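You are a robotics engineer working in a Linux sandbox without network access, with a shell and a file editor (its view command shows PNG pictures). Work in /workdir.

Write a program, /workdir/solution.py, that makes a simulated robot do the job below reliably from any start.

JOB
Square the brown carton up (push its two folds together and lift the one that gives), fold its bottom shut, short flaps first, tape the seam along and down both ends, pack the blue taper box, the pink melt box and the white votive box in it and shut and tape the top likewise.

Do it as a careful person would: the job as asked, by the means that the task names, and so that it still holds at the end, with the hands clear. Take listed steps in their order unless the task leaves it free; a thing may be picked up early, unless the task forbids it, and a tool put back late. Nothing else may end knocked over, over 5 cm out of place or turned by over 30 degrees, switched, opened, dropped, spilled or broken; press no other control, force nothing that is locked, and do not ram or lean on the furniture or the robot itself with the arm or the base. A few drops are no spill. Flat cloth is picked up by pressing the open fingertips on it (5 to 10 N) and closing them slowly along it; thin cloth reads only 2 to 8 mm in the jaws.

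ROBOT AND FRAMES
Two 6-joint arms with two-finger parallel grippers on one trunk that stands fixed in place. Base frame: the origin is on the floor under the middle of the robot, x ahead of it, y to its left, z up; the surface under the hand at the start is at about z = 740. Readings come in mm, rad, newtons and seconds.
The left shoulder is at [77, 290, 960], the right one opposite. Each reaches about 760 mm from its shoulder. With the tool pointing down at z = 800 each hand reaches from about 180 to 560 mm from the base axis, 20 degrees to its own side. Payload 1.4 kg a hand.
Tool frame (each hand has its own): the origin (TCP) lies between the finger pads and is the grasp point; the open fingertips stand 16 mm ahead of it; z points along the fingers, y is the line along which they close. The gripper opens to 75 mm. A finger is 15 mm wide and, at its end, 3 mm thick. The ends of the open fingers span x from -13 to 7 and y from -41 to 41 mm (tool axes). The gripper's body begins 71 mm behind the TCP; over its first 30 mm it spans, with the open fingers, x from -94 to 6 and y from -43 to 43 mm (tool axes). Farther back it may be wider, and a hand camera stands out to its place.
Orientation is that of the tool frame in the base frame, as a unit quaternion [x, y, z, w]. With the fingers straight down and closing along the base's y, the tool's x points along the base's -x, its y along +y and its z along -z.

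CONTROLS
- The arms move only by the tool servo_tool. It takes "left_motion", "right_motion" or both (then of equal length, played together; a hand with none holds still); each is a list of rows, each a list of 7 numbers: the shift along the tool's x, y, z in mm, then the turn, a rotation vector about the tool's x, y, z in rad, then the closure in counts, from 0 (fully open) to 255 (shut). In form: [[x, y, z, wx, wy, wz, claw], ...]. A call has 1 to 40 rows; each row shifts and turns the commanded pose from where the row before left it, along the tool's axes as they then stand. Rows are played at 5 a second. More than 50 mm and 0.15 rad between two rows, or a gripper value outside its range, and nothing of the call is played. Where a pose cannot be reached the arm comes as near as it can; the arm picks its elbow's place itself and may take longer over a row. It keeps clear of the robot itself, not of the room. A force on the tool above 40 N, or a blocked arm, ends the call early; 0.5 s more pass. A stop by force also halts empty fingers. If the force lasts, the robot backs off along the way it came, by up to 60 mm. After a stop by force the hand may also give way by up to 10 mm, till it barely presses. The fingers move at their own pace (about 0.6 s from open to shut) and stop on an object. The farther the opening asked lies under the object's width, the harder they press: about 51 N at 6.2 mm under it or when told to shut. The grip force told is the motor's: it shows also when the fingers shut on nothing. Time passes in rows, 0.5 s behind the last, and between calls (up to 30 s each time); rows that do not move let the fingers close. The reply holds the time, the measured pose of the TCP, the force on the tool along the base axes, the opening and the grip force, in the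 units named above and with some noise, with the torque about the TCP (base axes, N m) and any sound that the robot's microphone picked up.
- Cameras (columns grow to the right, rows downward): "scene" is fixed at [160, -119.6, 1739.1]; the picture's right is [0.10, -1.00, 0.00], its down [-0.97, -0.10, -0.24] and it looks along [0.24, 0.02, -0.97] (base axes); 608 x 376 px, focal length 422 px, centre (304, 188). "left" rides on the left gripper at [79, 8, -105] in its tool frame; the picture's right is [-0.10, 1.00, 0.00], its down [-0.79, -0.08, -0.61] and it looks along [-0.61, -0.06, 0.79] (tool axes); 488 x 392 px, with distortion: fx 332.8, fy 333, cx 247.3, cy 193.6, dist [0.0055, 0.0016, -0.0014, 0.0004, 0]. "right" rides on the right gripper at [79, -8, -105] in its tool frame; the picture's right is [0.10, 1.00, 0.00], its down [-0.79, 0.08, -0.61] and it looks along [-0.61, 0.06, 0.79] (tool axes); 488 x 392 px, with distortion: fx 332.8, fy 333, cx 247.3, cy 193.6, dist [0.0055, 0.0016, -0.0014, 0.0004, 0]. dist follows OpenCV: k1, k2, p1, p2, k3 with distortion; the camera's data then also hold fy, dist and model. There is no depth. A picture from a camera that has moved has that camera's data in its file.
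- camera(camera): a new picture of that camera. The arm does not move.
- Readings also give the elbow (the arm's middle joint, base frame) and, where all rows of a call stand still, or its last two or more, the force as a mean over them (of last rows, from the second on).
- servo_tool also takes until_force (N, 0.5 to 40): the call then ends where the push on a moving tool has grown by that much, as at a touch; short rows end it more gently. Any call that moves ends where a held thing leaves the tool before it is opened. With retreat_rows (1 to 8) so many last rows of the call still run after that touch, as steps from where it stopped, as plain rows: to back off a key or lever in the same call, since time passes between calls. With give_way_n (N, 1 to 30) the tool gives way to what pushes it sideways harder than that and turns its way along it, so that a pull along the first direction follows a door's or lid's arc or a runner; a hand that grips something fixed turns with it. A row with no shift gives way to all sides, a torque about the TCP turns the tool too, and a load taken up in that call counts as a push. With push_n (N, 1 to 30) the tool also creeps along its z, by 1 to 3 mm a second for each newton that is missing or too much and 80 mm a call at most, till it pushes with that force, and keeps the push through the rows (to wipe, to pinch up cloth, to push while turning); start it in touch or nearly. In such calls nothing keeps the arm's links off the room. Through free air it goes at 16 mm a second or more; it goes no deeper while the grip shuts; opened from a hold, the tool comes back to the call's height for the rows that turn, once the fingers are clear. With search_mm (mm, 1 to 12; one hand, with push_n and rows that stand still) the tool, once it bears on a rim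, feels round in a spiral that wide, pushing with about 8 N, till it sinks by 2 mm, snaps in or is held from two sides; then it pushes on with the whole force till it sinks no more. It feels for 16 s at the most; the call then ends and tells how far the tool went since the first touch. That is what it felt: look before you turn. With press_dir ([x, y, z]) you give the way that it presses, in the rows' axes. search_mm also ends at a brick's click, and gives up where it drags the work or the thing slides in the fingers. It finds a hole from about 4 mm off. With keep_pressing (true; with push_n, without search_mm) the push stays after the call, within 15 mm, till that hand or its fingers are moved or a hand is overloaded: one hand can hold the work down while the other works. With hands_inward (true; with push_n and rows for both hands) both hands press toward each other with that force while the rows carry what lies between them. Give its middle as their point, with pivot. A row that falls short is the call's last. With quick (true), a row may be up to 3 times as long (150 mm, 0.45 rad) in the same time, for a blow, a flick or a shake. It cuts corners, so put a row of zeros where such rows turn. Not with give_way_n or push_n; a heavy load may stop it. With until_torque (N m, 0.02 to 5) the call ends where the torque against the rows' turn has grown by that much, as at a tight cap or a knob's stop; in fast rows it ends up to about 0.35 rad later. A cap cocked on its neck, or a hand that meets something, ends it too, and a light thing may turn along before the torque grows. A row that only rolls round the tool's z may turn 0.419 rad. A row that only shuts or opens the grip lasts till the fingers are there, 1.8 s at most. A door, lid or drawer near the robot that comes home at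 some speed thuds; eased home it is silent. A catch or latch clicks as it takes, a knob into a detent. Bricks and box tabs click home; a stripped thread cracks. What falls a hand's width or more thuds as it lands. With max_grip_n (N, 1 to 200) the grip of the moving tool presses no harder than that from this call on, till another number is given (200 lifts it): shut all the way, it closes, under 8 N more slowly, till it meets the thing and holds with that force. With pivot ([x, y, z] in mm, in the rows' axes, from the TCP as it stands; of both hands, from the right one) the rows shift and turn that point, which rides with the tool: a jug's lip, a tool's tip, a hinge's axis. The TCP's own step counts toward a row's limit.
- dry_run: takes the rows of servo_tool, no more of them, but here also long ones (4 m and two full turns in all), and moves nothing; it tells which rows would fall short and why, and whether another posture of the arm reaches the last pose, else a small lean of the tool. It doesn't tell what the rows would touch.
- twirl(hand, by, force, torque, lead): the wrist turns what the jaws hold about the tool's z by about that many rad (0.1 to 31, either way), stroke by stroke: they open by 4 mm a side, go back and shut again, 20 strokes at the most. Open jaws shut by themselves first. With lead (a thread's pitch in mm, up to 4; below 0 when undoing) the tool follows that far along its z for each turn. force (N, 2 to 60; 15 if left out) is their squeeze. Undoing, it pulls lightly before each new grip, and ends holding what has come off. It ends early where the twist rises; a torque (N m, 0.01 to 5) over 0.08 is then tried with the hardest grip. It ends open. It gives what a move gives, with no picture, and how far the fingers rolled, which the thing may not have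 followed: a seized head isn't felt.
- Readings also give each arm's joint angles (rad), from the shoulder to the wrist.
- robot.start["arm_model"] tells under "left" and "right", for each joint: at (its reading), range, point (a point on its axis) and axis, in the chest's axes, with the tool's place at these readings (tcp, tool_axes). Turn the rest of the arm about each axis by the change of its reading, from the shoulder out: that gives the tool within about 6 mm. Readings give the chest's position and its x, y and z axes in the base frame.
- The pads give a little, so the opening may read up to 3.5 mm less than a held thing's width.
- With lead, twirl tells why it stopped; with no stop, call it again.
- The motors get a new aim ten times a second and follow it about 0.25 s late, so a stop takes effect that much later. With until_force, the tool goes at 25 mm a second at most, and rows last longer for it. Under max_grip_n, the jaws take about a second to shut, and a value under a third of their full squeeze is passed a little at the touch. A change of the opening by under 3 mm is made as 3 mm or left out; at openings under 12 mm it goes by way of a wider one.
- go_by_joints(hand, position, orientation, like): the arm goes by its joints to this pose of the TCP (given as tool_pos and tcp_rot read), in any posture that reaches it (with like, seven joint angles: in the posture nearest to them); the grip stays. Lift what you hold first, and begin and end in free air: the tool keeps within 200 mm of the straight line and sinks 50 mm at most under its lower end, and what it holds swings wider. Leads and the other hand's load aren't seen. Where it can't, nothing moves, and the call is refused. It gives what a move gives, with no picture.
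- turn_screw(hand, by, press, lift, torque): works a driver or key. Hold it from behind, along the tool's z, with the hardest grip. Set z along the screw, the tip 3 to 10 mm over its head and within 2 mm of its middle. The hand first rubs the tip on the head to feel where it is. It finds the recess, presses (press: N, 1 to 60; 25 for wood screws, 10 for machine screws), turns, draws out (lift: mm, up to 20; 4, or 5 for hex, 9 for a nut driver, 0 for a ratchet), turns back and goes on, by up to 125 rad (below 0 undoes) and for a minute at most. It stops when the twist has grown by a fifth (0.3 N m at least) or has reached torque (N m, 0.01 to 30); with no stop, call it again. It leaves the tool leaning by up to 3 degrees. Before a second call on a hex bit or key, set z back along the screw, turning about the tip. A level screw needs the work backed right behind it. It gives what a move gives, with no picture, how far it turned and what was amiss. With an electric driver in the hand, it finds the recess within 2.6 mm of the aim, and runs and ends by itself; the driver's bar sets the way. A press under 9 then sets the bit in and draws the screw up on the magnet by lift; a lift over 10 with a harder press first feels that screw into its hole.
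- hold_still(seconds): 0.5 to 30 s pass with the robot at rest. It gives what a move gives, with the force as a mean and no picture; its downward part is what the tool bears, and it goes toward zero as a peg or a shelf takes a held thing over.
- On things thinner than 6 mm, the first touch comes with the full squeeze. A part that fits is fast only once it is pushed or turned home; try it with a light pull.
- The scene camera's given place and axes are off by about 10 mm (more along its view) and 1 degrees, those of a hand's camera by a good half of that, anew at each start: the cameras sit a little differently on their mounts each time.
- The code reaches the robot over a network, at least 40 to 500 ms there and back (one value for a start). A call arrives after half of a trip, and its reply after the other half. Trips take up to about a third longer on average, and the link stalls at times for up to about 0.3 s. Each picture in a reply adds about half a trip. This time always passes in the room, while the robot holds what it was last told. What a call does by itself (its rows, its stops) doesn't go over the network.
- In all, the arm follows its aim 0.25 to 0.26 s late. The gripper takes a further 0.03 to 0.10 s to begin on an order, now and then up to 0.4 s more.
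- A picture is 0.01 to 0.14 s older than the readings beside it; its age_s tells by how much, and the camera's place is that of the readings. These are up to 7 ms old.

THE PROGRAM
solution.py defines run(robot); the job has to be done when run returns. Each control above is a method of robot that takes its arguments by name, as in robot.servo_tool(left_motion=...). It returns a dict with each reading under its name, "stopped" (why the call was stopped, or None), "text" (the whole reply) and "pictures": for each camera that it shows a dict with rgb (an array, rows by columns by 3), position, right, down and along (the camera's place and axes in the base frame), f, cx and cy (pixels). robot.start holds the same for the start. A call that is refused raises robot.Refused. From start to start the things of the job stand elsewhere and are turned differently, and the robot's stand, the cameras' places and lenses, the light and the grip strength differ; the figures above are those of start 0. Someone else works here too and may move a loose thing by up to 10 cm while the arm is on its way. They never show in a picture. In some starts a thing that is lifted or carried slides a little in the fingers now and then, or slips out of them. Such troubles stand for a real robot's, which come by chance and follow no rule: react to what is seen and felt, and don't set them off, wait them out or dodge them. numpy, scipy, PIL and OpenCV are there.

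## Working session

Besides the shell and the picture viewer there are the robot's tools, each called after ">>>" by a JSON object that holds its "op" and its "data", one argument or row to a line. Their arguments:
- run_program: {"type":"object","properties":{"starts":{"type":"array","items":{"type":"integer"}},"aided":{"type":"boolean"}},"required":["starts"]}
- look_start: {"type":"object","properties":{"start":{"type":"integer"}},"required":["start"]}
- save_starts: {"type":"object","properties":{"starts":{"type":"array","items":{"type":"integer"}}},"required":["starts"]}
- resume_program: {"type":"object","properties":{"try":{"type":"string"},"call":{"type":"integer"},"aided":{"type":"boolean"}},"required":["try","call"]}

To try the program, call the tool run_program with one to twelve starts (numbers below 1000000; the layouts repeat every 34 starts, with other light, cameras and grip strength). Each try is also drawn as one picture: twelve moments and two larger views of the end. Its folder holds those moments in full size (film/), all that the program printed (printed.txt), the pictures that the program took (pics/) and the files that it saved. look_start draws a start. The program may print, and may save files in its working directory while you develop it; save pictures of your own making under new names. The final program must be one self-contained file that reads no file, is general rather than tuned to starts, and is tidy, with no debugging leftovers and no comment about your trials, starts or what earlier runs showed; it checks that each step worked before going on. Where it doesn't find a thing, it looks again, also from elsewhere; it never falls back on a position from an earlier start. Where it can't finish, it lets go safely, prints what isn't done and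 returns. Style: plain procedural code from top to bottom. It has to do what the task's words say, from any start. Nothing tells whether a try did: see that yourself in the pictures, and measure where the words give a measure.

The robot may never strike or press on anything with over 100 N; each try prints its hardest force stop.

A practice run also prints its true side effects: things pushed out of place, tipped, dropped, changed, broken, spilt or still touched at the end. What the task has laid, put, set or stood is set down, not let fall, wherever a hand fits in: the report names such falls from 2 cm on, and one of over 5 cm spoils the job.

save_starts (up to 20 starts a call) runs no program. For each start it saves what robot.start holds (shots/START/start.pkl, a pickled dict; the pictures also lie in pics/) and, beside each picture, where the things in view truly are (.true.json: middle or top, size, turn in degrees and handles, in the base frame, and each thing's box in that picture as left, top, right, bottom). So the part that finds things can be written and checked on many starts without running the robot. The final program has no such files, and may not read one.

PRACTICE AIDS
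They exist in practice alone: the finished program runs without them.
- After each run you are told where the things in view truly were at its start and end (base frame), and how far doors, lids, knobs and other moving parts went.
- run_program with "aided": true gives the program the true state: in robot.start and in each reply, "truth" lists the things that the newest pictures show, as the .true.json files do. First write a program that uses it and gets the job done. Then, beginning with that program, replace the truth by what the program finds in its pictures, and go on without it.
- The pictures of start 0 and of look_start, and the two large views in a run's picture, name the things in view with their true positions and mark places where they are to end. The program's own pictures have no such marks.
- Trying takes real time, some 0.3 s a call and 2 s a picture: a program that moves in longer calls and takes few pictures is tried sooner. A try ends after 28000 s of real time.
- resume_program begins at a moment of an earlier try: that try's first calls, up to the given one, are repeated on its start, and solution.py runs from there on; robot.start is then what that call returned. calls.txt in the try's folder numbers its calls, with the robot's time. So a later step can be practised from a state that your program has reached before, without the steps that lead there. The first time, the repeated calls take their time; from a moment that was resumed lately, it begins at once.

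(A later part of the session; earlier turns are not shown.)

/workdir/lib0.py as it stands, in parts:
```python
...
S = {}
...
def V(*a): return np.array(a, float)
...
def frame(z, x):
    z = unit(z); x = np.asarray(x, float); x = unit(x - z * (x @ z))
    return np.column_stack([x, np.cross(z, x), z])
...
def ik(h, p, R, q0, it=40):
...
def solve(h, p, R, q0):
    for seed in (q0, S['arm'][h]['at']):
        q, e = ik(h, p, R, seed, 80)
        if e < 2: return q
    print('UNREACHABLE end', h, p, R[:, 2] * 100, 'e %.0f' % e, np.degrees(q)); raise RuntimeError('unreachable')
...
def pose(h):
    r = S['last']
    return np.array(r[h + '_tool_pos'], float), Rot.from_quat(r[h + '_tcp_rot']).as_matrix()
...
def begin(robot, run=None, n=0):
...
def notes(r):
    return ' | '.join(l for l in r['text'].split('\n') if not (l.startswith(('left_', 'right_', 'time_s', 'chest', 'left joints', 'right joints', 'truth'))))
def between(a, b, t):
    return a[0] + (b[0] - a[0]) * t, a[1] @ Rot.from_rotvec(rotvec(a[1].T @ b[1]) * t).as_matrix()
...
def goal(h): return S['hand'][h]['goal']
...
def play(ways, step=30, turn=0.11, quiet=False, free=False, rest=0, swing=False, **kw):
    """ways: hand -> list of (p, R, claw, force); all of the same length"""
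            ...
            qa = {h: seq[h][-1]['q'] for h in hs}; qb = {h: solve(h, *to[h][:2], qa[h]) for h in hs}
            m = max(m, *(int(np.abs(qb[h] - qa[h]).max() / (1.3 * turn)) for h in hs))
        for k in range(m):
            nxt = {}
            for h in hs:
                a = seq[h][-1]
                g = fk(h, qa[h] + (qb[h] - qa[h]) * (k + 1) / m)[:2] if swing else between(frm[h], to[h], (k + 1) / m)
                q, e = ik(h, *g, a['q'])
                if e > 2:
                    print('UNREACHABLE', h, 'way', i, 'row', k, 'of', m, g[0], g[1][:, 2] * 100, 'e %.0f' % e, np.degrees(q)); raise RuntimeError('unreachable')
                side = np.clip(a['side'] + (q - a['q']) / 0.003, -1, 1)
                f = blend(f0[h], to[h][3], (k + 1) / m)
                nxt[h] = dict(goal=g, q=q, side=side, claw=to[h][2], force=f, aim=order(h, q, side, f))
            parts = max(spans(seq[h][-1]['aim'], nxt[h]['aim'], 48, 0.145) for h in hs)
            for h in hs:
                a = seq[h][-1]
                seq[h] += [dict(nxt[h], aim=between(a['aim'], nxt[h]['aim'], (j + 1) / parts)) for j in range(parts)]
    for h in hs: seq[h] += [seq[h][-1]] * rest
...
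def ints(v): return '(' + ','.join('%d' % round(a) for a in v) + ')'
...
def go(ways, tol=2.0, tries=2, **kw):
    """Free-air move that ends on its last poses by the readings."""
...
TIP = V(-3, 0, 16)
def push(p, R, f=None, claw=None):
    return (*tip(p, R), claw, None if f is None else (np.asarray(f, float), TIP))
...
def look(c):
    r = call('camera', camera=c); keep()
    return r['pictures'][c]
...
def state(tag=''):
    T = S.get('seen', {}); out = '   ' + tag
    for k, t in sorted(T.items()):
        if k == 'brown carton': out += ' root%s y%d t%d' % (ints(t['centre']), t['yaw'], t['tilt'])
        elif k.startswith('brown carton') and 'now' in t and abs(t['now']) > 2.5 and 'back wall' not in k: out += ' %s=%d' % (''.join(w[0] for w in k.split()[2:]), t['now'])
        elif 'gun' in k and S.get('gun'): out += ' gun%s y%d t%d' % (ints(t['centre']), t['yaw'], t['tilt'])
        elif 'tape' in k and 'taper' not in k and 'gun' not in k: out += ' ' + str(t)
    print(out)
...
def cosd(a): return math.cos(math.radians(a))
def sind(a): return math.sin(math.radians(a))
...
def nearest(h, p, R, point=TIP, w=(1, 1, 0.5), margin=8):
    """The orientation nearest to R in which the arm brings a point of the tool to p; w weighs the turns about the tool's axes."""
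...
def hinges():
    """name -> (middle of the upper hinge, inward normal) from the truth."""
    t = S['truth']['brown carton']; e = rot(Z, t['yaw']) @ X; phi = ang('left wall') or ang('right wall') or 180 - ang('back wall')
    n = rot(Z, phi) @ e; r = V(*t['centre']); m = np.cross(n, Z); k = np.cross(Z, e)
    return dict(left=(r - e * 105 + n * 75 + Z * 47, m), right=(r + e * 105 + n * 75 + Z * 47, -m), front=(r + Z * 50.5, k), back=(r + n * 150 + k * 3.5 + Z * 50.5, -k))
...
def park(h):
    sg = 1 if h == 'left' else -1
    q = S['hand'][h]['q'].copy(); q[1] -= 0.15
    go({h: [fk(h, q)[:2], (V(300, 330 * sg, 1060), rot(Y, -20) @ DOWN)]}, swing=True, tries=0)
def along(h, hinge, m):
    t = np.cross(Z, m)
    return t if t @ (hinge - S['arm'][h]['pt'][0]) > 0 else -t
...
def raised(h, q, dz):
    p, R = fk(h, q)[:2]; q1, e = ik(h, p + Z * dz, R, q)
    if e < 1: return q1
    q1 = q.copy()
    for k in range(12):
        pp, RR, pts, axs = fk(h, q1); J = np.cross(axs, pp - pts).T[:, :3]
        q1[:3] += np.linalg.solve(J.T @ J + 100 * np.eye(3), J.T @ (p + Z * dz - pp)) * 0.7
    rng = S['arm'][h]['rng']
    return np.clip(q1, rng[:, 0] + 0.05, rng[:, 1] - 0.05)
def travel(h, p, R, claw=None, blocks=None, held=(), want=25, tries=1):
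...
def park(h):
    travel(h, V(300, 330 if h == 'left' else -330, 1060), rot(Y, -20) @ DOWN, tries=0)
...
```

>>> {"op": "resume_program", "data": {
  "try": "runs/030_start18",
  "call": 109,
  "aided": true
}}

```text
start 18: the program ran to its end; ended at 295 s after 24 calls; force stops 0; side effects: none; picture: runs/043_start18/film.png
truly, at the start (base frame, mm): brown carton middle [428.0, -55.0, 742.0], turned -90.0 degrees; blue taper box middle [398.0, 200.0, 753.0], turned 2.0 degrees; brown carton inside top [383.0, -55.0, 818.0], turned -90.0 degrees; pink melt box middle [396.0, 118.0, 757.0], turned 5.0 degrees; white votive box middle [628.0, 174.0, 760.0], turned -110.0 degrees; purple wax rosette middle [398.0, 336.0, 766.0], turned 132.0 degrees; teal wax rosette middle [458.0, 336.0, 766.0], turned -154.0 degrees; brown carton front bottom flap middle [339.0, -55.0, 742.0], turned to 0.0 degrees (shut 90.0, open 0.0); brown carton left bottom flap middle [343.0, -25.0, 748.0], turned to 0.0 degrees (shut 90.0, open 0.0); pink wax bloom middle [398.0, 394.0, 766.0], turned 95.0 degrees; brown carton back bottom flap middle [339.0, -205.0, 751.0], turned to 0.0 degrees (shut 90.0, open 0.0); plant board middle [458.0, 365.0, 750.0], turned -90.0 degrees; tall wax cactus middle [518.0, 365.0, 782.0], turned -117.0 degrees; brown carton left wall middle [428.0, -25.0, 748.0], turned to 2.0 degrees (shut 90.0, open 0.0); brown carton back wall middle [428.0, -205.0, 751.0], turned to 178.0 degrees (shut 90.0, open 0.0); brown carton left top flap middle [513.0, -25.0, 748.0], turned to 0.0 degrees (shut 90.0, open 0.0)
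truly, at the end (base frame, mm): brown carton middle [544.0, -31.0, 866.0], turned 125.0 degrees; blue taper box middle [398.0, 200.0, 753.0], turned 2.0 degrees; brown carton inside top [481.0, -76.0, 911.0], turned 125.0 degrees; pink melt box middle [393.0, 131.0, 757.0], turned 7.0 degrees; white votive box middle [628.0, 174.0, 760.0], turned -110.0 degrees; brown carton back bottom flap middle [431.0, -111.0, 952.0], turned to 24.5 degrees (shut 90.0, open 0.0); brown carton back wall middle [418.0, -120.0, 866.0], turned to 90.1 degrees (shut 90.0, open 0.0); purple wax rosette middle [398.0, 336.0, 766.0], turned 132.0 degrees; pink wax bloom middle [398.0, 394.0, 766.0], turned 95.0 degrees; brown carton left bottom flap middle [521.0, -132.0, 916.0], turned to 86.3 degrees (shut 90.0, open 0.0); teal wax rosette middle [458.0, 336.0, 766.0], turned -154.0 degrees; brown carton left wall middle [543.0, -163.0, 866.0], turned to 89.8 degrees (shut 90.0, open 0.0); plant board middle [458.0, 365.0, 750.0], turned -90.0 degrees; tall wax cactus middle [518.0, 365.0, 782.0], turned -117.0 degrees; green tape gun middle [462.0, -443.0, 769.0], turned 6.0 degrees; brown carton back top flap middle [418.0, -120.0, 778.0], turned to 0.3 degrees (shut 90.0, open 0.0)
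truly, parts that move: brown carton front bottom flap turns from 90 (shut) to 0 (open) degrees: 0 at the start, -1.2 to 81.5 on the way, 42.1 at the end; brown carton left bottom flap turns from 90 (shut) to 0 (open) degrees: 0 at the start, 0 to 89.5 on the way, 86.3 at the end; brown carton back bottom flap turns from 90 (shut) to 0 (open) degrees: 0 at the start, -11.1 to 50 on the way, 24.5 at the end; brown carton left wall turns from 90 (shut) to 0 (open) degrees: 2 at the start, 2 to 90 on the way, 89.8 at the end; brown carton back wall turns from 90 (shut) to 0 (open) degrees: 178 at the start, 90 to 178 on the way, 90.1 at the end; brown carton left top flap turns from 90 (shut) to 0 (open) degrees: 0 at the start, 0 to 0 on the way, 0 at the end; brown carton right wall turns from 90 (shut) to 0 (open) degrees: 87.4 at the start, 87.4 to 90 on the way, 89.8 at the end; brown carton right bottom flap turns from 90 (shut) to 0 (open) degrees: 80.1 at the start, 80.1 to 88.8 on the way, 86.1 at the end
) y127 t90 bbf=-8 lbf=85 lw=87 rbf=80 rw=87
   front root(532,-37,866) y127 t90 bbf=-8 lbf=85 lw=87 rbf=80 rw=87
#113 L (560,10,996) e(-1,2,-1) r(1,0,0) F(2,0,8) w0 
   (-2, 74, 32) root(532,-37,866) y127 t90 bbf=-8 lbf=85 lw=87 rbf=80 rw=87
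#114 L (544,-1,991) e(1,4,1) r(0,0,0) F(0,4,9) w0 
   (18, 70, 32) root(529,-40,866) y127 t90 bbf=-8 btf=2 fbf=8 lbf=85 lw=87 rbf=80 rw=87
#115 L (528,-13,980) e(-1,1,7) r(0,0,0) F(2,2,11) w0 
   (38, 59, 32) root(525,-44,866) y126 t90 bbf=-8 btf=4 fbf=23 ftf=-4 lbf=85 lw=88 rbf=80 rw=88
#116 L (514,-23,964) e(9,9,22) r(1,-4,1) F(0,3,17) w0 
   (55, 44, 32) root(525,-44,866) y127 t90 bbf=-8 btf=4 fbf=25 ftf=-4 lbf=86 lw=88 rbf=80 rw=88
#117 L (504,-30,947) e(-6,-6,-16) r(0,2,0) F(0,2,12) w0 
   (67, 27, 32) root(531,-43,866) y127 t90 bbf=-11 btf=2 fbf=81 lbf=89 lw=87 rbf=88 rw=87
#118 L (499,-33,932) e(1,0,2) r(-1,0,0) F(-2,6,6) w0 
   (73, 12, 32) root(530,-43,866) y127 t90 bbf=-8 btf=3 fbf=77 lbf=89 lw=87 rbf=88 rw=87
   free root(526,-46,866) y128 t90 bbf=-8 fbf=42 lbf=88 lw=87 rbf=83 rw=87
   back root(526,-46,866) y128 t90 bbf=-8 fbf=42 lbf=88 lw=87 rbf=83 rw=87
#124 L (349,-151,994) e(1,0,6) r(-1,0,0) F(3,-4,10) w0 
   (-2, 74, 32) root(529,-44,866) y128 t90 bbf=-10 fbf=42 lbf=88 lw=87 rbf=83 rw=87
#125 L (365,-139,989) e(-2,-1,8) r(-1,0,0) F(-9,3,8) w0 
   (18, 70, 32) root(534,-40,866) y128 t90 bbf=-3 btf=-5 fbf=42 lbf=88 lw=87 rbf=83 rw=87
#126 L (381,-127,978) e(5,1,16) r(-2,-1,0) F(-8,5,14) w0 
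   (38, 59, 32) root(535,-37,866) y127 t90 bbf=15 btf=-7 fbf=38 ftf=3 lbf=87 lw=88 rbf=84 rw=88
#127 L (395,-117,962) e(2,-2,12) r(-1,-1,1) F(-2,1,21) w0 
   (55, 44, 32) root(525,-40,866) y127 t90 bbf=42 fbf=40 ftf=4 lbf=86 lw=90 rbf=86 rw=90
#128 L (404,-109,945) e(-1,-3,25) r(-1,-1,1) F(-4,1,24) w0 
   (67, 27, 32) root(532,-35,865) y127 t90 bbf=42 btf=-4 fbf=40 ftf=9 lbf=86 lw=90 rbf=86 rw=90
#129 L (408,-105,930) e(-3,-5,40) r(-3,-2,1) F(-1,0,5) w0 stops so far: 1 | stopped in row 5 (left hand): the arm was blocked (hand on something outside); the commanded pose is now the measured one
   (73, 12, 32) root(541,-29,863) y127 t89 bbf=50 fbf=48 ftf=16 lbf=86 lw=89 rbf=87 rw=89
#130 L (400,-113,968) e(-2,-4,3) r(0,0,0) F(6,-5,5) w0 stops so far: 1
#131 L (397,-118,1030) e(4,-1,-6) r(1,0,0) F(6,-3,1) w0 stops so far: 1
   free root(544,-31,866) y125 t90 bbf=24 fbf=42 ftf=5 lbf=86 lw=89 rbf=86 rw=89
#132 L (300,330,1060) e(-3,3,4) r(1,1,0) F(3,-1,3) w0 stops so far: 1
    root(544,-31,866) y125 t90 bbf=24 lbf=86 lw=89
```

View /workdir/runs/043_start18/film.png

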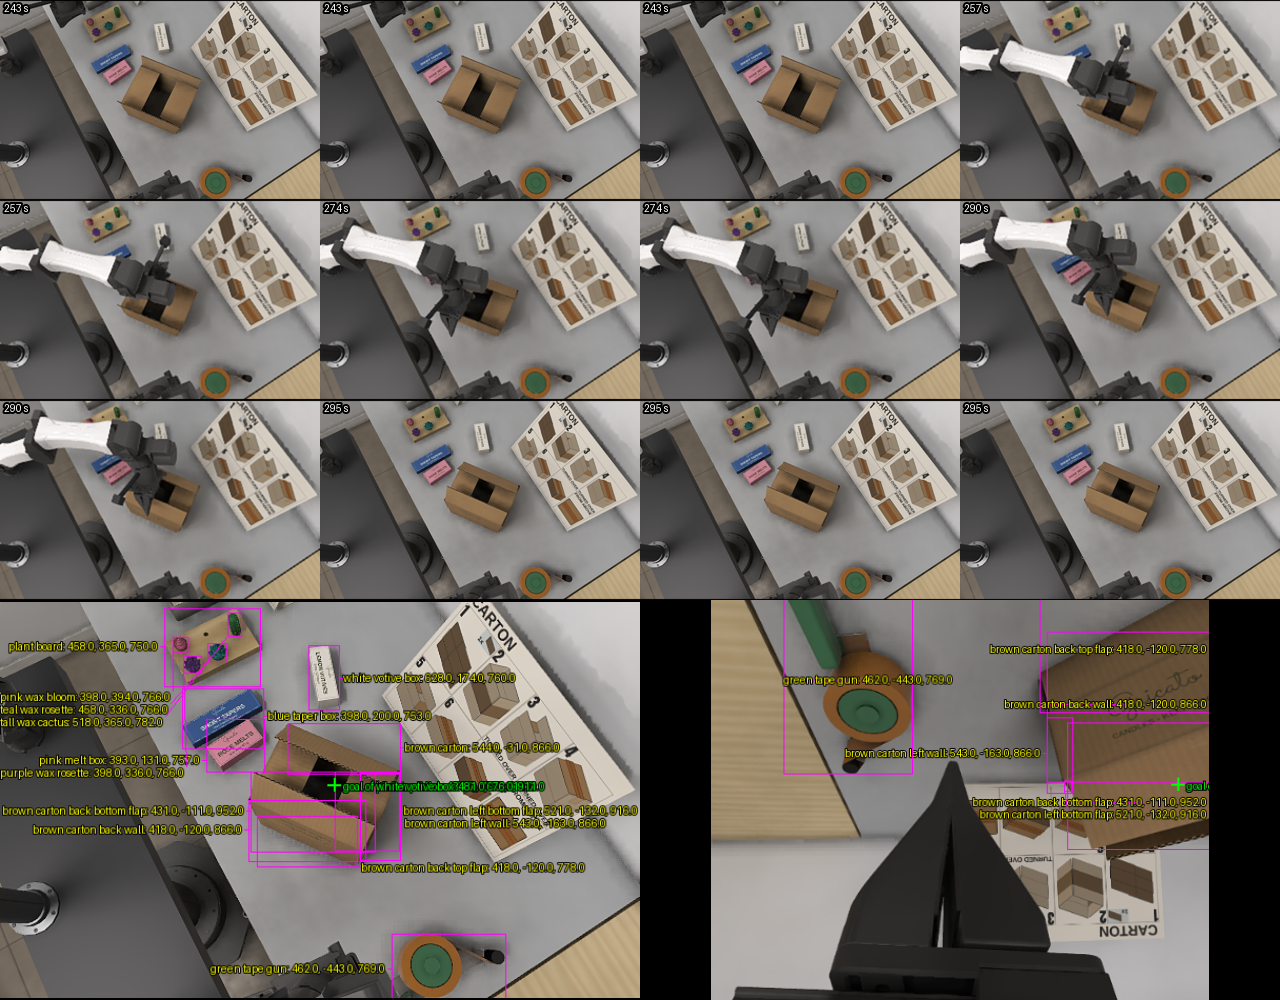

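```bash
cd /workdir
cat body_flaps.py; echo -------; cat body_gun.py; cat mk.sh; cat mock.py
```

```text
def prebend(h, name, top=48, skew=30, s=15, lever=150, M=0.45, b0=0):
    hinge, m = hinges()[name]
    def P(b, r=55, load=0):
        p, R = pinch_pose(h, hinge, m, b, r, s, skew)
        return p, R, None, (-Z * load * 1000 / lever, R.T @ (hinge + m * lever - p))
    go({h: [(*P(b0, 112)[:2], 100)]}, swing=True, tries=1)
    go({h: [P(b0)]}, tries=1); grip(h, 255, quiet=True); state(name)
    for b in np.linspace(b0, top, 6)[1:]:
        play({h: [P(b - 5, load=M), P(b, load=M)]}, step=8, rest=2, free=True); state('bent')
    play({h: [P(top - 12, load=M / 3)]}, step=8, rest=1, free=True); state('back'); play({h: [P(top - 16)[:2] + (60,)]}, rest=3, quiet=True); state('open')
    go({h: [P(top - 20, 125)]}, tries=0); state('clear')
def hook(h, name, steps, s=0):
    hinge, m = hinges()[name]; t = along(h, hinge, m)
    def at(d, z, f=0, tilt=15):
        p = hinge + m * d + Z * z + t * s
        return push(p, nearest(h, p, frame(-Z * cosd(tilt) - m * sind(tilt), -m), w=(0.3, 1, 1), margin=8), -Z * f, 255)
    go({h: [at(10, 115)]}, swing=True, tries=0); go({h: [at(*steps[0])]})
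    for st in steps[1:]:
        r = play({h: [at(*st)]}, step=8, rest=2, free=True); state(str(st))
        if r['stopped']: break
    play({h: [at(48, 30, 3, 0)]}, step=10, free=True); go({h: [at(40, 60, 0, 0), at(35, 105, 0, 0)]}, tries=0); state('free')
def roof(s=-55):
    h = 'left'; H = hinges(); c = (H['front'][0] + H['back'][0]) / 2; m = H['back'][1]; t = along(h, c, m)
    def at(z, w, off=0, f=0, tilt=0):
        p = c + t * s + Z * z + m * off
        return push(p, frame(rot(t, tilt * np.sign(np.cross(t, -Z) @ m)) @ (t * sind(30) - Z * cosd(30)), -t), -Z * f, int(255 * (1 - w / 75)))
    go({h: [at(100, 75, -11)]}, swing=True, tries=0); go({h: [at(70, 75, -11)]})
    for st in ((55, 75, -10, 2), (42, 70, -5, 6), (30, 58, 0, 10), (18, 46, 0, 12), (8, 38, 0, 13), (4, 34, 0, 14), (3, 34, 0, 14)):
        r = play({h: [at(*st)]}, step=8, rest=2, free=True); state(str(st))
def run(robot):
    begin(robot, '031_start18', 122); S['lenient'] = 1
    hook('left', 'front', [(10, 76), (18, 58, 4), (30, 48, 7), (42, 37, 8, 10), (52, 22, 8, 5), (55, 8, 8, 0)], s=-35)
    look('scene'); prebend('left', 'back', top=56, s=-40, skew=38, b0=-5); look('scene'); roof(); look('scene'); look('left')
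-------
def gunframe():
    t = S['truth']['green tape gun']; G = rot(Z, t['yaw'])
    return V(*t['centre']) + G @ V(141, -52, 0), G
def hold(tau, cam, L=195):
    return V(-L, 35, 0), frame(V(sind(tau), 0, -cosd(tau)), cam * V(cosd(tau), 0, sind(tau)))
def onto(o, G, H, back=0):
    R = G @ H[1]
    return o + G @ H[0] - R[:, 2] * back, R
def inuse(P, s, al):
    u = -(s * cosd(al) + Z * sind(al)); v = -s * sind(al) + Z * cosd(al)
    return P, np.column_stack([u, v, np.cross(u, v)])
def run(robot):
    begin(robot); S['gun'] = 1
    go({'left': [(V(300, 330, 1060), rot(Y, -20) @ DOWN)], 'right': [(V(330, -450, 930), DOWN)]}, swing=True, tries=0)
    look('right'); look('scene')
    if 'green tape gun' not in S['truth']: S['truth']['green tape gun'] = dict(centre=[462, -443, 769], yaw=6, tilt=0)
    print(S['truth']['green tape gun'])
    o, G = gunframe(); H = hold(0, -1, 205)
    go({'right': [(*onto(o, G, H, 70), 60)]}); look('right'); go({'right': [onto(o, G, H)]}); grip('right', 255)
    p, R = onto(o, G, H); T = rot(Z, 62); p2 = p + V(0, -25, 0)
    play({'right': [(p + Z * 20, R), (p2 + Z * 20, T @ R)]}, rest=1); look('scene'); state('up')
    play({'right': [(p2, T @ R)]}, rest=1, step=10); grip('right', 60); go({'right': [(p2 + Z * 110, T @ R)]}, tries=0); look('right'); look('scene'); state('down')
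    G = T @ G; o = p2 - G @ H[0]; print('pred', o, 'truth', gunframe()[0]); H = hold(30, 1)
    p, R = onto(o, G, H, 110)
    go({'right': [(p, R)]}, swing=True); look('right'); go({'right': [onto(o, G, H)]}); grip('right', 255); look('right')
    p, R = onto(o, G, H); play({'right': [(p + Z * 60, R)]}, rest=2); look('right'); look('scene'); state('up')
    s = rot(Z, 130) @ X; P = V(480, -150, 752 + 12.5)
    S['hand']['right']['load'] = (4, H[1].T @ (V(-110, 50, 0) - H[0]))
    go({'right': [onto(*inuse(P + Z * 60, s, 80), H)]}, swing=True); look('right'); look('scene'); state('hang')
    go({'left': [aim('left', P + Z * 40, V(0.45, -0.75, -0.5), 280, -Z)]}, swing=True, tries=0); look('left')
cat lib0.py body.py > solution.py && python mock.py "$@" | grep -E -A6 'MOCK|UNREACH|Error' | cut -c1-200 | tail -12
"""mock.py START | RUN CALL : runs solution.py on a kinematic stand-in (no physics)."""
import sys,glob,pickle,os,runpy,numpy as np,kin,lay,traceback
from scipy.spatial.transform import Rotation as Rot
class Mock:
    class Refused(Exception): pass
    def __init__(s,start,run=None,n=0):
        s.M,s.start=kin.load(start); s.q={h:s.M[h]['at'].copy() for h in s.M}; s.truth=list(lay.things(start).values()); s.t=0; s.claw={h:0 for h in s.M}
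        s.pics=s.start['pictures']
        if run:
            st=pickle.load(open(run+'/states.pkl','rb'))['states']; H,mem=pickle.loads(st[max(k for k in st if k<=n)])
            s.q={h:H[h]['q'] for h in H}; s.cmd={h:H[h]['aim'] for h in H}
            s.off={h:kin.ik(s.M[h],*H[h]['aim'],H[h]['q'])[0]-H[h]['q'] for h in H}
            if mem.get('truth'): s.truth=[dict(v,name=k) for k,v in mem['truth'].items()]
            s.start=s.reply()
        else:
            s.cmd={h:kin.fk(s.M[h],s.q[h])[:2] for h in s.M}; s.start=dict(s.start,truth=s.truth)
    def reply(s):
        r=dict(time_s=s.t,stopped=None,text='',pictures={},truth=s.truth)
        for h in s.M:
            p,R=kin.fk(s.M[h],s.q[h])[:2]
            r.update({h+'_tool_pos':p.tolist(),h+'_tcp_rot':Rot.from_matrix(R).as_quat().tolist(),h+'_ft_force':[0,0,0],h+'_moment':[0,0,0],h+'_gripper_width':75-s.claw[h]/255*75,h+'_finger_force':0,h+'_joint angles':np.insert(s.q[h],2,0).tolist()})
        return r
    def servo_tool(s,**kw):
        LAG=np.radians([0.4,1.0,1.05,1.3,1.0,0.85])
        for h in s.M:
            rows=kw.get(h+'_motion') or []
            assert len(rows)<=40
            for r in rows:
                assert np.linalg.norm(r[:3])<=50 and np.linalg.norm(r[3:6])<=0.15 and 0<=r[6]<=255,r
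                p,R=s.cmd[h]; s.cmd[h]=(p+R@r[:3],R@Rot.from_rotvec(r[3:6]).as_matrix()); s.claw[h]=r[6]
                q,e=kin.ik(s.M[h],*s.cmd[h],s.q[h])
                if e>3: print('MOCK: out of reach',h,s.cmd[h][0],e)
                s.q[h]=np.clip(s.q[h],q-LAG,q+LAG)
        s.t+=0.8+0.2*max(len(kw.get(h+'_motion') or []) for h in s.M)
        return s.reply()
    def hold_still(s,seconds): s.t+=seconds; return s.reply()
    def camera(s,camera): return dict(pictures={camera:s.pics[camera]},text='',truth=s.truth)
if len(sys.argv)>2:
    run=glob.glob('/workdir/runs/%s*'%sys.argv[1])[0]; r=Mock(int(run.split('start')[1])%34,run,int(sys.argv[2]))
else: r=Mock(int(sys.argv[1]))
os.makedirs('/tmp/mock',exist_ok=True); os.chdir('/tmp/mock')
try: runpy.run_path('/workdir/solution.py')['run'](r); print('MOCK OK, time %.0f'%r.t)
except Exception: print(traceback.format_exc()[-400:])
```

```bash
cd /workdir; tail -22 runs/042_start18/solution.py; head -30 runs/042_start18/printed.txt | cut -c1-160
```

```text
    return t if t @ (hinge - S['arm'][h]['pt'][0]) > 0 else -t
CUP = V(-43, 0, -24)
def cup(h, name, over=False, s=0):
    hinge, m = hinges()[name]; t = along(h, hinge, m)
    def at(d, z, tilt, fi=0, fd=0, point=CUP):
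        p = hinge + m * d + Z * z + t * s
        R = nearest(h, p, frame(-Z * cosd(tilt) - m * sind(tilt), -m), point=point, w=(1, 1, 1), margin=8)
        return p - R @ point, R, 255, (m * fi - Z * fd, point)
    go({h: [at(-10, 115, 32)]}, swing=True, tries=0); go({h: [at(-10, 84, 32)]}, tries=1); state(name); print(goal(h)[1][:, 2] * 100, goal(h)[1][:, 0] * 100)
    steps = [(-2, 74, 32, 1, 4), (18, 70, 32, 2, 7), (38, 59, 32, 2, 7), (55, 44, 32, 1, 7), (67, 27, 32, 1, 7), (73, 12, 32, 0, 7)]
    if over: steps += [(48, 2, 20, 0, 5, TIP), (54, -20, 15, -1, 5, TIP), (46, -40, 15, -2, 5, TIP), (36, -53, 15, -2, 5, TIP)]
    for st in steps:
        r = play({h: [at(*st)]}, step=8, rest=1, free=True); state(str(st[:3]))
        if r['stopped']: break
    if over: play({h: [at(55, -15, 15, 0, 3, TIP), at(52, 15, 15, 0, 0, TIP)]}, step=12, free=True, quiet=True); go({h: [at(45, 100, 20, 0, 0, TIP)]}, tries=0)
    else: play({h: [at(62, 50, 32, 0, 0)]}, step=12, free=True, quiet=True); go({h: [at(55, 110, 32)]}, tries=0)
    state('free')
def run(robot):
    begin(robot, '023_start18', 38); S['lenient'] = 1
    state(); park('left')
    cup('right', 'right', True, 15); cup('right', 'left', True, 15); park('right'); look('scene')
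    cup('left', 'front', s=-35); cup('left', 'back', s=-35); park('left'); look('scene')
    root(520,-31,866) y130 t90 bbf=-5 lw=83
   right root(520,-31,866) y130 t90 bbf=-5 lw=83 rw=83
[-25.2  47.5 -84.3] [-46.6  70.4  53.6]
#43 R (375,60,990) e(0,0,3) r(0,-1,0) F(0,2,4) w0 
   (-2, 74, 32) root(520,-31,866) y130 t90 bbf=-5 lw=83 rbf=4 rw=83
#44 R (386,43,986) e(5,-6,-2) r(0,0,-1) F(2,0,11) w0 
   (18, 70, 32) root(520,-31,866) y130 t90 bbf=-5 lw=83 rbf=27 rw=83
#45 R (397,26,974) e(1,-3,-2) r(-1,-1,0) F(-7,-4,4) w0 
   (38, 59, 32) root(520,-31,866) y130 t90 bbf=-5 lw=83 rbf=40 rw=83
#46 R (406,12,959) e(1,0,-8) r(-1,0,0) F(0,-2,6) w0 
   (55, 44, 32) root(520,-31,866) y130 t90 bbf=-7 lw=83 rbf=61 rw=83
#47 R (412,2,942) e(-4,5,1) r(0,0,0) F(-9,-2,2) w0 
   (67, 27, 32) root(519,-31,866) y129 t90 bbf=-8 lw=84 rbf=69 rw=84
#48 R (415,-3,927) e(-4,7,7) r(2,0,1) F(0,1,6) w0 
   (73, 12, 32) root(518,-32,866) y129 t90 bbf=-8 lw=85 rbf=76 rw=85
#49 R (430,-26,931) e(-6,9,8) r(4,3,-1) F(-2,2,4) w0 
   (48, 2, 20) root(523,-42,866) y129 t90 bbf=-8 lw=86 rbf=77 rw=86
#50 R (433,-30,909) e(-1,1,4) r(1,0,0) F(4,2,9) w0 
   (54, -20, 15) root(527,-52,866) y128 t90 bbf=-8 lw=87 rbf=118 rw=87
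#51 R (428,-23,889) e(8,-12,-10) r(-3,-2,0) F(1,-1,3) w0 
   (46, -40, 15) root(527,-52,866) y128 t90 bbf=-8 lw=87 rbf=141 rw=87
#52 R (423,-15,876) e(13,-6,-2) r(-1,-3,-1) F(6,0,4) w0 the right forearm leant on something, up to 6 N
   (36, -53, 15) root(522,-39,866) y128 t90 bbf=-8 lw=85 rbf=142 rw=85
#53 R (431,-28,944) e(-2,1,-4) r(0,2,0) F(3,1,-1) w0 the right forearm leant on something, up to 5 N
   free root(505,-19,866) y130 t90 bbf=-8 lw=87 rbf=98 rw=87
   left root(516,-36,866) y135 t90 bbf=-8 lw=87 rbf=80 rw=87
[ 34.6 -41.  -84.4] [ 51.2 -67.1  53.7]
#58 R (556,-176,990) e(3,-3,10) r(-2,-2,0) F(4,3,12) w0 
   (-2, 74, 32) root(516,-36,867) y135 t90 bbf=-8 lw=87 rbf=80 rw=87
#59 R (544,-160,986) e(-7,5,2) r(0,1,1) F(2,2,13) w0 
```

```bash
cd /workdir; cat > body.py <<'E'
NEAR = V(-25, 0, -3)
def stroke(h, name, end=90, s=0):
    hinge, m = hinges()[name]; t = along(h, hinge, m)
    def at(d, z, tilt, fi=0, fd=0, point=NEAR):
        p = hinge + m * d + Z * z + t * s
        R = nearest(h, p, frame(-Z * cosd(tilt) - m * sind(tilt), -m), point=point, w=(1, 1, 1), margin=8)
        return p - R @ point, R, 255, (m * fi - Z * fd, point)
    def edge(b, tilt, fi, fd): return (76 * sind(b) - 2 * cosd(b), 76 * cosd(b) + 2 * sind(b), tilt, fi, fd)
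    def face(b, tilt, f, r=50): return (r * sind(b) - 2 * cosd(b), r * cosd(b) + 2 * sind(b), tilt, f * cosd(b) * 0.5, f, TIP)
    travel(h, *at(-10, 110, 25)[:3], tries=0); go({h: [at(-10, 86, 25)]}, tries=1); state(name)
    steps = [edge(0, 25, 1, 4), edge(14, 25, 3, 8), edge(28, 23, 3, 8), edge(42, 20, 2, 8), edge(55, 15, 2, 8), face(68, 12, 8), face(80, 12, 8), face(92, 12, 8)]
    if end > 90: steps += [face(110, 12, 6, 53), face(128, 12, 6, 57), face(142, 12, 6, 61), face(150, 12, 6, 63)]
    for st in steps:
        r = play({h: [at(*st)]}, step=8, rest=1, free=True); state(ints(st[:3]))
        if r['stopped']: break
    if end > 90: play({h: [at(*face(125, 12, 3, 55)), at(*face(100, 12, 2)), at(*face(75, 12, 0))]}, step=12, free=True, quiet=True)
    else: play({h: [at(*face(70, 12, 2)), at(*face(45, 12, 0))]}, step=12, free=True, quiet=True)
    go({h: [at(35, 105, 12, 0, 0, TIP)]}, tries=0)
    state('free')
def roof(s=-55, tilt=35):
    h = 'left'; H = hinges(); c = (H['front'][0] + H['back'][0]) / 2; m = H['back'][1]; t = along(h, c, m)
    def at(z, w, off=0, f=0):
        p = c + t * s + Z * z + m * off
        return push(p, frame(t * sind(tilt) - Z * cosd(tilt), -t), -Z * f, int(255 * (1 - w / 75)))
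    travel(h, *at(100, 75)[:3], tries=0); go({h: [at(60, 75)]})
    for st in ((42, 70, 0, 4), (30, 58, 0, 10), (18, 46, 0, 12), (8, 40, 0, 13), (4, 40, 0, 14), (3, 40, 0, 16)):
        r = play({h: [at(*st)]}, step=8, rest=2, free=True); state(str(st))
def run(robot):
    begin(robot, '023_start18', 38); S['lenient'] = 1
    state(); park('left')
    stroke('right', 'right', 150, 15); stroke('right', 'left', 150, 15); park('right')
    stroke('left', 'front', s=-25); stroke('left', 'back', s=-25); roof(); look('scene'); state()
E
sh mk.sh 023 38
```

```text
UNREACHABLE end right [ 556.2 -172.1 1072. ] [ 46.7 -25.2 -84.7] e 517 [ 27.5 116.9   3.1  86.9 117.1 -97.8]
h]) for h in hs}
                                                    ~~~~~^^^^^^^^^^^^^^^^^^^^^^
  File "/workdir/solution.py", line 47, in solve
    print('UNREACHABLE end', h, p, R[:, 2] * 100, 'e %.0f' % e, np.degrees(q)); raise RuntimeError('unreachable')
                                                                                ^^^^^^^^^^^^^^^^^^^^^^^^^^^^^^^^^
RuntimeError: unreachable
```

```bash
cd /workdir; python - <<'E'
s=open('lib0.py').read()
s=s.replace("""    for seed in (q0, S['arm'][h]['at']):
        q, e = ik(h, p, R, seed, 80)""","""    m = S['arm'][h]; d = p - m['pt'][0]; home = m['p'] - m['pt'][0]
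    turn = m['at'][0] + math.atan2(d[1], d[0]) - math.atan2(home[1], home[0])
    for seed in (q0, *(np.r_[turn, m['at'][1:5], roll] for roll in (0, -1.5, 1.5))):
        q, e = ik(h, p, R, seed, 80)""")
open('lib0.py','w').write(s)
E
sh mk.sh 023 38
```

```text
MOCK OK, time 127
```

>>> {"op": "resume_program", "data": {
  "try": "runs/023_start18",
  "call": 38,
  "aided": true
}}

```text
start 18: the program crashed; ended at 190 s after 43 calls; force stops 0; side effects: carton front bottom is still touched; picture: runs/044_start18/film.png
truly, at the start (base frame, mm): brown carton middle [428.0, -55.0, 742.0], turned -90.0 degrees; blue taper box middle [398.0, 200.0, 753.0], turned 2.0 degrees; brown carton inside top [383.0, -55.0, 818.0], turned -90.0 degrees; pink melt box middle [396.0, 118.0, 757.0], turned 5.0 degrees; white votive box middle [628.0, 174.0, 760.0], turned -110.0 degrees; purple wax rosette middle [398.0, 336.0, 766.0], turned 132.0 degrees; teal wax rosette middle [458.0, 336.0, 766.0], turned -154.0 degrees; brown carton front bottom flap middle [339.0, -55.0, 742.0], turned to 0.0 degrees (shut 90.0, open 0.0); brown carton left bottom flap middle [343.0, -25.0, 748.0], turned to 0.0 degrees (shut 90.0, open 0.0); pink wax bloom middle [398.0, 394.0, 766.0], turned 95.0 degrees; brown carton back bottom flap middle [339.0, -205.0, 751.0], turned to 0.0 degrees (shut 90.0, open 0.0); plant board middle [458.0, 365.0, 750.0], turned -90.0 degrees; tall wax cactus middle [518.0, 365.0, 782.0], turned -117.0 degrees; brown carton left wall middle [428.0, -25.0, 748.0], turned to 2.0 degrees (shut 90.0, open 0.0); brown carton back wall middle [428.0, -205.0, 751.0], turned to 178.0 degrees (shut 90.0, open 0.0); brown carton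 left top flap middle [513.0, -25.0, 748.0], turned to 0.0 degrees (shut 90.0, open 0.0)
truly, at the end (base frame, mm): brown carton middle [508.0, -90.0, 866.0], turned 127.0 degrees; blue taper box middle [398.0, 200.0, 753.0], turned 2.0 degrees; brown carton inside top [446.0, -136.0, 911.0], turned 127.0 degrees; pink melt box middle [393.0, 131.0, 757.0], turned 7.0 degrees; white votive box middle [628.0, 174.0, 760.0], turned -110.0 degrees; brown carton front bottom flap middle [505.0, -91.0, 955.0], turned to 3.6 degrees (shut 90.0, open 0.0); brown carton right bottom flap middle [397.0, -71.0, 940.0], turned to 44.0 degrees (shut 90.0, open 0.0); brown carton left bottom flap middle [493.0, -198.0, 938.0], turned to 48.1 degrees (shut 90.0, open 0.0); brown carton back bottom flap middle [380.0, -185.0, 954.0], turned to -8.2 degrees (shut 90.0, open 0.0); brown carton right wall middle [382.0, -50.0, 866.0], turned to 89.6 degrees (shut 90.0, open 0.0); brown carton left wall middle [510.0, -221.0, 866.0], turned to 89.7 degrees (shut 90.0, open 0.0); brown carton back wall middle [384.0, -181.0, 866.0], turned to 90.3 degrees (shut 90.0, open 0.0); brown carton front top flap middle [509.0, -89.0, 778.0], turned to -1.4 degrees (shut 90.0, open 0.0); brown carton right top flap middle [382.0, -49.0, 781.0], turned to -1.1 degrees (shut 90.0, open 0.0); brown carton left top flap middle [510.0, -221.0, 781.0], turned to 0.0 degrees (shut 90.0, open 0.0); brown carton back top flap middle [389.0, -178.0, 777.0], turned to 8.2 degrees (shut 90.0, open 0.0)
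truly, parts that move: brown carton front bottom flap turns from 90 (shut) to 0 (open) degrees: 0 at the start, -2.3 to 3.6 on the way, 3.6 at the end; brown carton left bottom flap turns from 90 (shut) to 0 (open) degrees: 0 at the start, 0 to 85.7 on the way, 48.1 at the end; brown carton back bottom flap turns from 90 (shut) to 0 (open) degrees: 0 at the start, -8.7 to 0 on the way, -8.2 at the end; brown carton left wall turns from 90 (shut) to 0 (open) degrees: 2 at the start, 2 to 91.7 on the way, 89.7 at the end; brown carton back wall turns from 90 (shut) to 0 (open) degrees: 178 at the start, 88.3 to 178 on the way, 90.3 at the end; brown carton left top flap turns from 90 (shut) to 0 (open) degrees: 0 at the start, 0 to 0 on the way, 0 at the end; brown carton right bottom flap turns from 90 (shut) to 0 (open) degrees: -0 at the start, -0 to 79.4 on the way, 44 at the end; brown carton back top flap turns from 90 (shut) to 0 (open) degrees: 0 at the start, -11.8 to 8.2 on the way, 8.2 at the end
 stops so far: 1 | stopped in row 8 (right hand): the arm was blocked (hand on something outside); the commanded pose is now the measured one
   (33,-54,12) root(574,-82,890) y130 t90 bbf=-8 ftf=12 lbf=85 lw=87 rbf=44 rw=87
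#72 R (550,-173,944) e(3,1,-8) r(-1,0,1) F(8,4,4) w0 stops so far: 1
#73 R (555,-184,1034) e(2,-2,-5) r(0,1,-1) F(2,1,-2) w0 stops so far: 1
   free root(538,-52,866) y130 t90 bbf=-8 ftf=5 lbf=48 lw=87 rbf=44 rw=87
#74 R (300,-330,1060) e(-4,-2,-2) r(2,0,1) F(3,1,3) w0 stops so far: 1
#75 L (548,-12,1037) e(7,4,-8) r(0,0,0) F(-2,2,1) w0 stops so far: 1
#76 L (548,-12,1013) e(1,2,-5) r(0,0,0) F(-2,2,0) w0 stops so far: 1
   front root(538,-52,866) y130 t90 bbf=-8 ftf=5 lbf=48 lw=87 rbf=44 rw=87
#77 L (542,-17,1002) e(-4,1,-5) r(0,1,0) F(-1,3,2) w0 stops so far: 1
   (-2,76,25) root(537,-52,866) y130 t90 bbf=-8 ftf=4 lbf=48 lw=87 rbf=44 rw=87
#78 L (528,-29,1000) e(-7,-4,-4) r(0,1,-1) F(-1,4,6) w0 stops so far: 1
   (16,74,25) root(523,-67,866) y129 t90 bbf=-8 btf=2 ftf=3 lbf=48 lw=88 rbf=44 rw=88
#79 L (515,-40,993) e(4,6,3) r(0,-1,1) F(1,4,8) w0 stops so far: 1
   (34,68,23) root(521,-68,866) y129 t90 bbf=-8 btf=3 lbf=48 lw=88 rbf=44 rw=88
#80 L (503,-50,981) e(13,14,14) r(1,-4,2) F(2,4,10) w0 stops so far: 1
   (49,58,20) root(519,-70,866) y129 t90 bbf=-8 btf=4 lbf=48 lw=88 rbf=44 rw=88
#81 L (495,-57,966) e(9,0,26) r(-1,-5,1) F(0,7,14) w0 stops so far: 1
   (61,45,15) root(508,-90,866) y127 t90 bbf=-8 btf=8 fbf=3 lbf=48 lw=89 rbf=44 rw=89
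UNREACHABLE left way 0 row 2 of 6 [493.6 -58.4 972.2] [ 39.6  -3.2 -91.8] e 6 [ 48.5  67.7   7.1  86.9 106.  -96.4]
Traceback (most recent call last):
  File "solution.py", line 360, in run
    stroke('left', 'front', s=-25); stroke('left', 'back', s=-25); roof(); look('scene'); state()
    ~~~~~~^^^^^^^^^^^^^^^^^^^^^^^^
  File "solution.py", line 342, in stroke
    r = play({h: [at(*st)]}, step=8, rest=1, free=True); state(ints(st[:3]))
  File "solution.py", line 133, in play
    print('UNREACHABLE', h, 'way', i, 'row', k, 'of', m, g[0], g[1][:, 2] * 100, 'e %.0f' % e, np.degrees(q)); raise RuntimeError('unreachable')
                                                                                                               ^^^^^^^^^^^^^^^^^^^^^^^^^^^^^^^^^
RuntimeError: unreachable
```

```bash
cd /workdir
python - <<'E'
s=open('body.py').read()
a=s.index("    travel(h, *at(-10, 110"); b=s.index("    for st in steps:")
s=s[:a]+"""    travel(h, *at(-10, 110, 33)[:3], tries=0); go({h: [at(-10, 86, 33)]}, tries=1); state(name)
    steps = [edge(0, 33, 1, 4), edge(14, 33, 2, 8), edge(28, 33, 2, 8), edge(42, 33, 2, 8), edge(56, 33, 1, 8), edge(70, 33, 0, 8), face(82, 28, 8), face(94, 20, 8)]
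    if end > 90: steps += [face(110, 15, 6, 53), face(128, 15, 6, 57), face(142, 15, 6, 61), face(150, 15, 6, 63)]
"""+s[b:]
s=s.replace("tilt, f * cosd(b) * 0.5, f, TIP)","tilt, f * min(cosd(b), 0) * 0.5, f, TIP)")
a=s.index("    if end > 90: play("); b=s.index("    state('free')")
s=s[:a]+"""    if end > 90: play({h: [at(*face(125, 15, 3, 57)), at(*face(100, 15, 2, 55)), at(*face(70, 15, 0, 55))]}, step=12, free=True, quiet=True)
    else: play({h: [at(*face(70, 20, 2, 45)), at(*face(40, 20, 0, 50))]}, step=12, free=True, quiet=True)
    go({h: [at(30, 105, 15, 0, 0, TIP)]}, tries=0)
"""+s[b:]
s=s.replace("""r = play({h: [at(*st)]}, step=8, rest=1, free=True); state(ints(st[:3]))""","""r = play({h: [at(*st)]}, step=8, rest=1, free=True, quiet=True); state(ints(st[:3]) + ' e' + ints(pose(h)[0] - goal(h)[0]) + ' F' + ints(r[h + '_ft_force']))""")
open('body.py','w').write(s)
s=open('lib0.py').read()
s=s.replace("""return ' | '.join(l for l in r['text'].split('\\n') if not (l.startswith(('left_',""","""return ' | '.join(l for l in r['text'].split('\\n') if not (l.startswith(('stops so far', 'left_',""")
s=s.replace("""                if e > 2:
                    print('UNREACHABLE', h,""","""                if e > (15 if S.get('lenient') else 2):
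                    print('UNREACHABLE', h,""")
open('lib0.py','w').write(s)
E
sh mk.sh 023 38
```

```text
MOCK OK, time 130
```

>>> {"op": "resume_program", "data": {
  "try": "runs/023_start18",
  "call": 38,
  "aided": true
}}

```text
start 18: the program crashed; ended at 198 s after 49 calls; force stops 0; side effects: none; picture: runs/045_start18/film.png
truly, at the start (base frame, mm): brown carton middle [428.0, -55.0, 742.0], turned -90.0 degrees; blue taper box middle [398.0, 200.0, 753.0], turned 2.0 degrees; brown carton inside top [383.0, -55.0, 818.0], turned -90.0 degrees; pink melt box middle [396.0, 118.0, 757.0], turned 5.0 degrees; white votive box middle [628.0, 174.0, 760.0], turned -110.0 degrees; purple wax rosette middle [398.0, 336.0, 766.0], turned 132.0 degrees; teal wax rosette middle [458.0, 336.0, 766.0], turned -154.0 degrees; brown carton front bottom flap middle [339.0, -55.0, 742.0], turned to 0.0 degrees (shut 90.0, open 0.0); brown carton left bottom flap middle [343.0, -25.0, 748.0], turned to 0.0 degrees (shut 90.0, open 0.0); pink wax bloom middle [398.0, 394.0, 766.0], turned 95.0 degrees; brown carton back bottom flap middle [339.0, -205.0, 751.0], turned to 0.0 degrees (shut 90.0, open 0.0); plant board middle [458.0, 365.0, 750.0], turned -90.0 degrees; tall wax cactus middle [518.0, 365.0, 782.0], turned -117.0 degrees; brown carton left wall middle [428.0, -25.0, 748.0], turned to 2.0 degrees (shut 90.0, open 0.0); brown carton back wall middle [428.0, -205.0, 751.0], turned to 178.0 degrees (shut 90.0, open 0.0); brown carton left top flap middle [513.0, -25.0, 748.0], turned to 0.0 degrees (shut 90.0, open 0.0)
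truly, at the end (base frame, mm): brown carton middle [526.0, -55.0, 866.0], turned 127.0 degrees; blue taper box middle [398.0, 200.0, 753.0], turned 2.0 degrees; brown carton inside top [465.0, -101.0, 911.0], turned 127.0 degrees; pink melt box middle [393.0, 131.0, 757.0], turned 7.0 degrees; white votive box middle [628.0, 174.0, 760.0], turned -110.0 degrees; brown carton front bottom flap middle [503.0, -73.0, 942.0], turned to 49.4 degrees (shut 90.0, open 0.0); brown carton right bottom flap middle [421.0, -45.0, 917.0], turned to 84.9 degrees (shut 90.0, open 0.0); brown carton back bottom flap middle [395.0, -147.0, 955.0], turned to -10.1 degrees (shut 90.0, open 0.0); brown carton left bottom flap middle [506.0, -153.0, 914.0], turned to 88.7 degrees (shut 90.0, open 0.0); brown carton right wall middle [399.0, -14.0, 866.0], turned to 87.6 degrees (shut 90.0, open 0.0); brown carton back wall middle [400.0, -143.0, 866.0], turned to 92.4 degrees (shut 90.0, open 0.0); brown carton left wall middle [527.0, -184.0, 866.0], turned to 87.6 degrees (shut 90.0, open 0.0); brown carton right top flap middle [399.0, -14.0, 782.0], turned to -0.0 degrees (shut 90.0, open 0.0); brown carton front top flap middle [526.0, -55.0, 778.0], turned to 0.4 degrees (shut 90.0, open 0.0); brown carton back top flap middle [400.0, -142.0, 778.0], turned to 1.0 degrees (shut 90.0, open 0.0); brown carton left top flap middle [527.0, -184.0, 782.0], turned to 0.0 degrees (shut 90.0, open 0.0)
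truly, parts that move: brown carton front bottom flap turns from 90 (shut) to 0 (open) degrees: 0 at the start, 0 to 90.3 on the way, 49.4 at the end; brown carton left bottom flap turns from 90 (shut) to 0 (open) degrees: 0 at the start, 0 to 147.1 on the way, 88.7 at the end; brown carton back bottom flap turns from 90 (shut) to 0 (open) degrees: 0 at the start, -26.7 to 0 on the way, -10.1 at the end; brown carton left wall turns from 90 (shut) to 0 (open) degrees: 2 at the start, 2 to 89 on the way, 87.6 at the end; brown carton back wall turns from 90 (shut) to 0 (open) degrees: 178 at the start, 91 to 178 on the way, 92.4 at the end; brown carton left top flap turns from 90 (shut) to 0 (open) degrees: 0 at the start, 0 to 0 on the way, 0 at the end; brown carton right bottom flap turns from 90 (shut) to 0 (open) degrees: -0 at the start, -0 to 143.6 on the way, 84.9 at the end; brown carton back top flap turns from 90 (shut) to 0 (open) degrees: 0 at the start, 0 to 4.2 on the way, 1 at the end
 lbf=84 lw=88 rbf=80 rw=88
   front root(533,-47,866) y127 t90 bbf=-8 lbf=84 lw=88 rbf=80 rw=88
   (-2,76,33) e(-2,-1,-7) F(-2,4,2) root(533,-47,866) y127 t90 bbf=-8 lbf=84 lw=88 rbf=80 rw=88
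   (16,74,33) e(-4,4,-5) F(4,-1,8) root(522,-50,866) y128 t90 bbf=-8 fbf=6 lbf=83 lw=88 rbf=80 rw=88
   (34,68,33) e(2,-2,1) F(0,5,5) root(515,-66,866) y127 t90 bbf=-8 fbf=7 lbf=83 lw=88 rbf=80 rw=88
   (49,58,33) e(8,3,11) F(5,-1,10) root(513,-68,866) y127 t90 bbf=-8 btf=3 fbf=10 ftf=-2 lbf=84 lw=88 rbf=80 rw=88
   (62,44,33) e(3,1,19) F(0,7,11) root(511,-69,866) y126 t90 bbf=-8 btf=4 fbf=21 ftf=-3 lbf=84 lw=89 rbf=80 rw=89
   (71,28,33) e(8,5,33) F(-3,6,17) root(511,-69,866) y126 t90 bbf=-8 btf=4 fbf=23 ftf=-3 lbf=85 lw=89 rbf=80 rw=89
   (49,9,28) e(-7,-6,-14) F(1,1,19) root(519,-61,866) y126 t90 bbf=-26 btf=2 fbf=90 ftf=2 lbf=90 lw=88 rbf=90 rw=88
   (50,-1,20) e(-4,-3,-2) F(-2,3,11) root(521,-60,866) y126 t90 bbf=-13 fbf=90 ftf=3 lbf=90 lw=88 rbf=90 rw=88
   free root(526,-55,866) y127 t90 bbf=-10 fbf=49 lbf=88 lw=87 rbf=84 rw=87
#87 L (360,-143,1038) e(92,98,10) r(18,-82,-128) F(0,0,-2) w0 left hand out of reach, approached as far as the arm can: row 11 (row 11: the arm can't take that pose from this posture; short by 7.0 mm and 0.14 rad)
UNREACHABLE left way 0 row 0 of 25 [ 448.1  -48.8 1047.2] [ 34.  -27.9 -89.8] e 22 [ 46.5  47.2  26.1  79.6  93.1 -46.8]
Traceback (most recent call last):
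  File "solution.py", line 360, in run
    stroke('left', 'front', s=-25); stroke('left', 'back', s=-25); roof(); look('scene'); state()
                                    ~~~~~~^^^^^^^^^^^^^^^^^^^^^^^
  File "solution.py", line 338, in stroke
    travel(h, *at(-10, 110, 33)[:3], tries=0); go({h: [at(-10, 86, 33)]}, tries=1); state(name)
                                               ~~^^^^^^^^^^^^^^^^^^^^^^^^^^^^^^^^^
  File "solution.py", line 170, in go
    r = play(ways, free=True, rest=1, quiet=True, **kw)
  File "solution.py", line 133, in play
    print('UNREACHABLE', h, 'way', i, 'row', k, 'of', m, g[0], g[1][:, 2] * 100, 'e %.0f' % e, np.degrees(q)); raise RuntimeError('unreachable')
                                                                                                               ^^^^^^^^^^^^^^^^^^^^^^^^^^^^^^^^^
RuntimeError: unreachable
```

```bash
cd /workdir
python - <<'E'
s=open('body.py').read()
a=s.index("def run(robot)")
s=s[:a]+"""def run(robot):
    begin(robot, '045_start18', 86); S['lenient'] = 1
    state(); park('left')
    stroke('left', 'back', s=-25); park('left'); roof(); look('scene'); state()
"""
open('body.py','w').write(s)
s=open('lib0.py').read()
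s=s.replace("""    if e < 1: return q1
""","""    if e < 1 and q1[2] > 0.6 and abs(q1[3]) < 1.42: return q1
""")
s=s.replace("""q1[:3] += np.linalg.solve(J.T @ J + 100 * np.eye(3), J.T @ (p + Z * dz - pp)) * 0.7
""","""q1[:3] += np.linalg.solve(J.T @ J + 100 * np.eye(3), J.T @ (p + Z * dz - pp)) * 0.7
        q1[2] = max(q1[2], min(q[2], 0.6))
""")
open('lib0.py','w').write(s)
E
sh mk.sh 045 86
```

```text
MOCK OK, time 47
```

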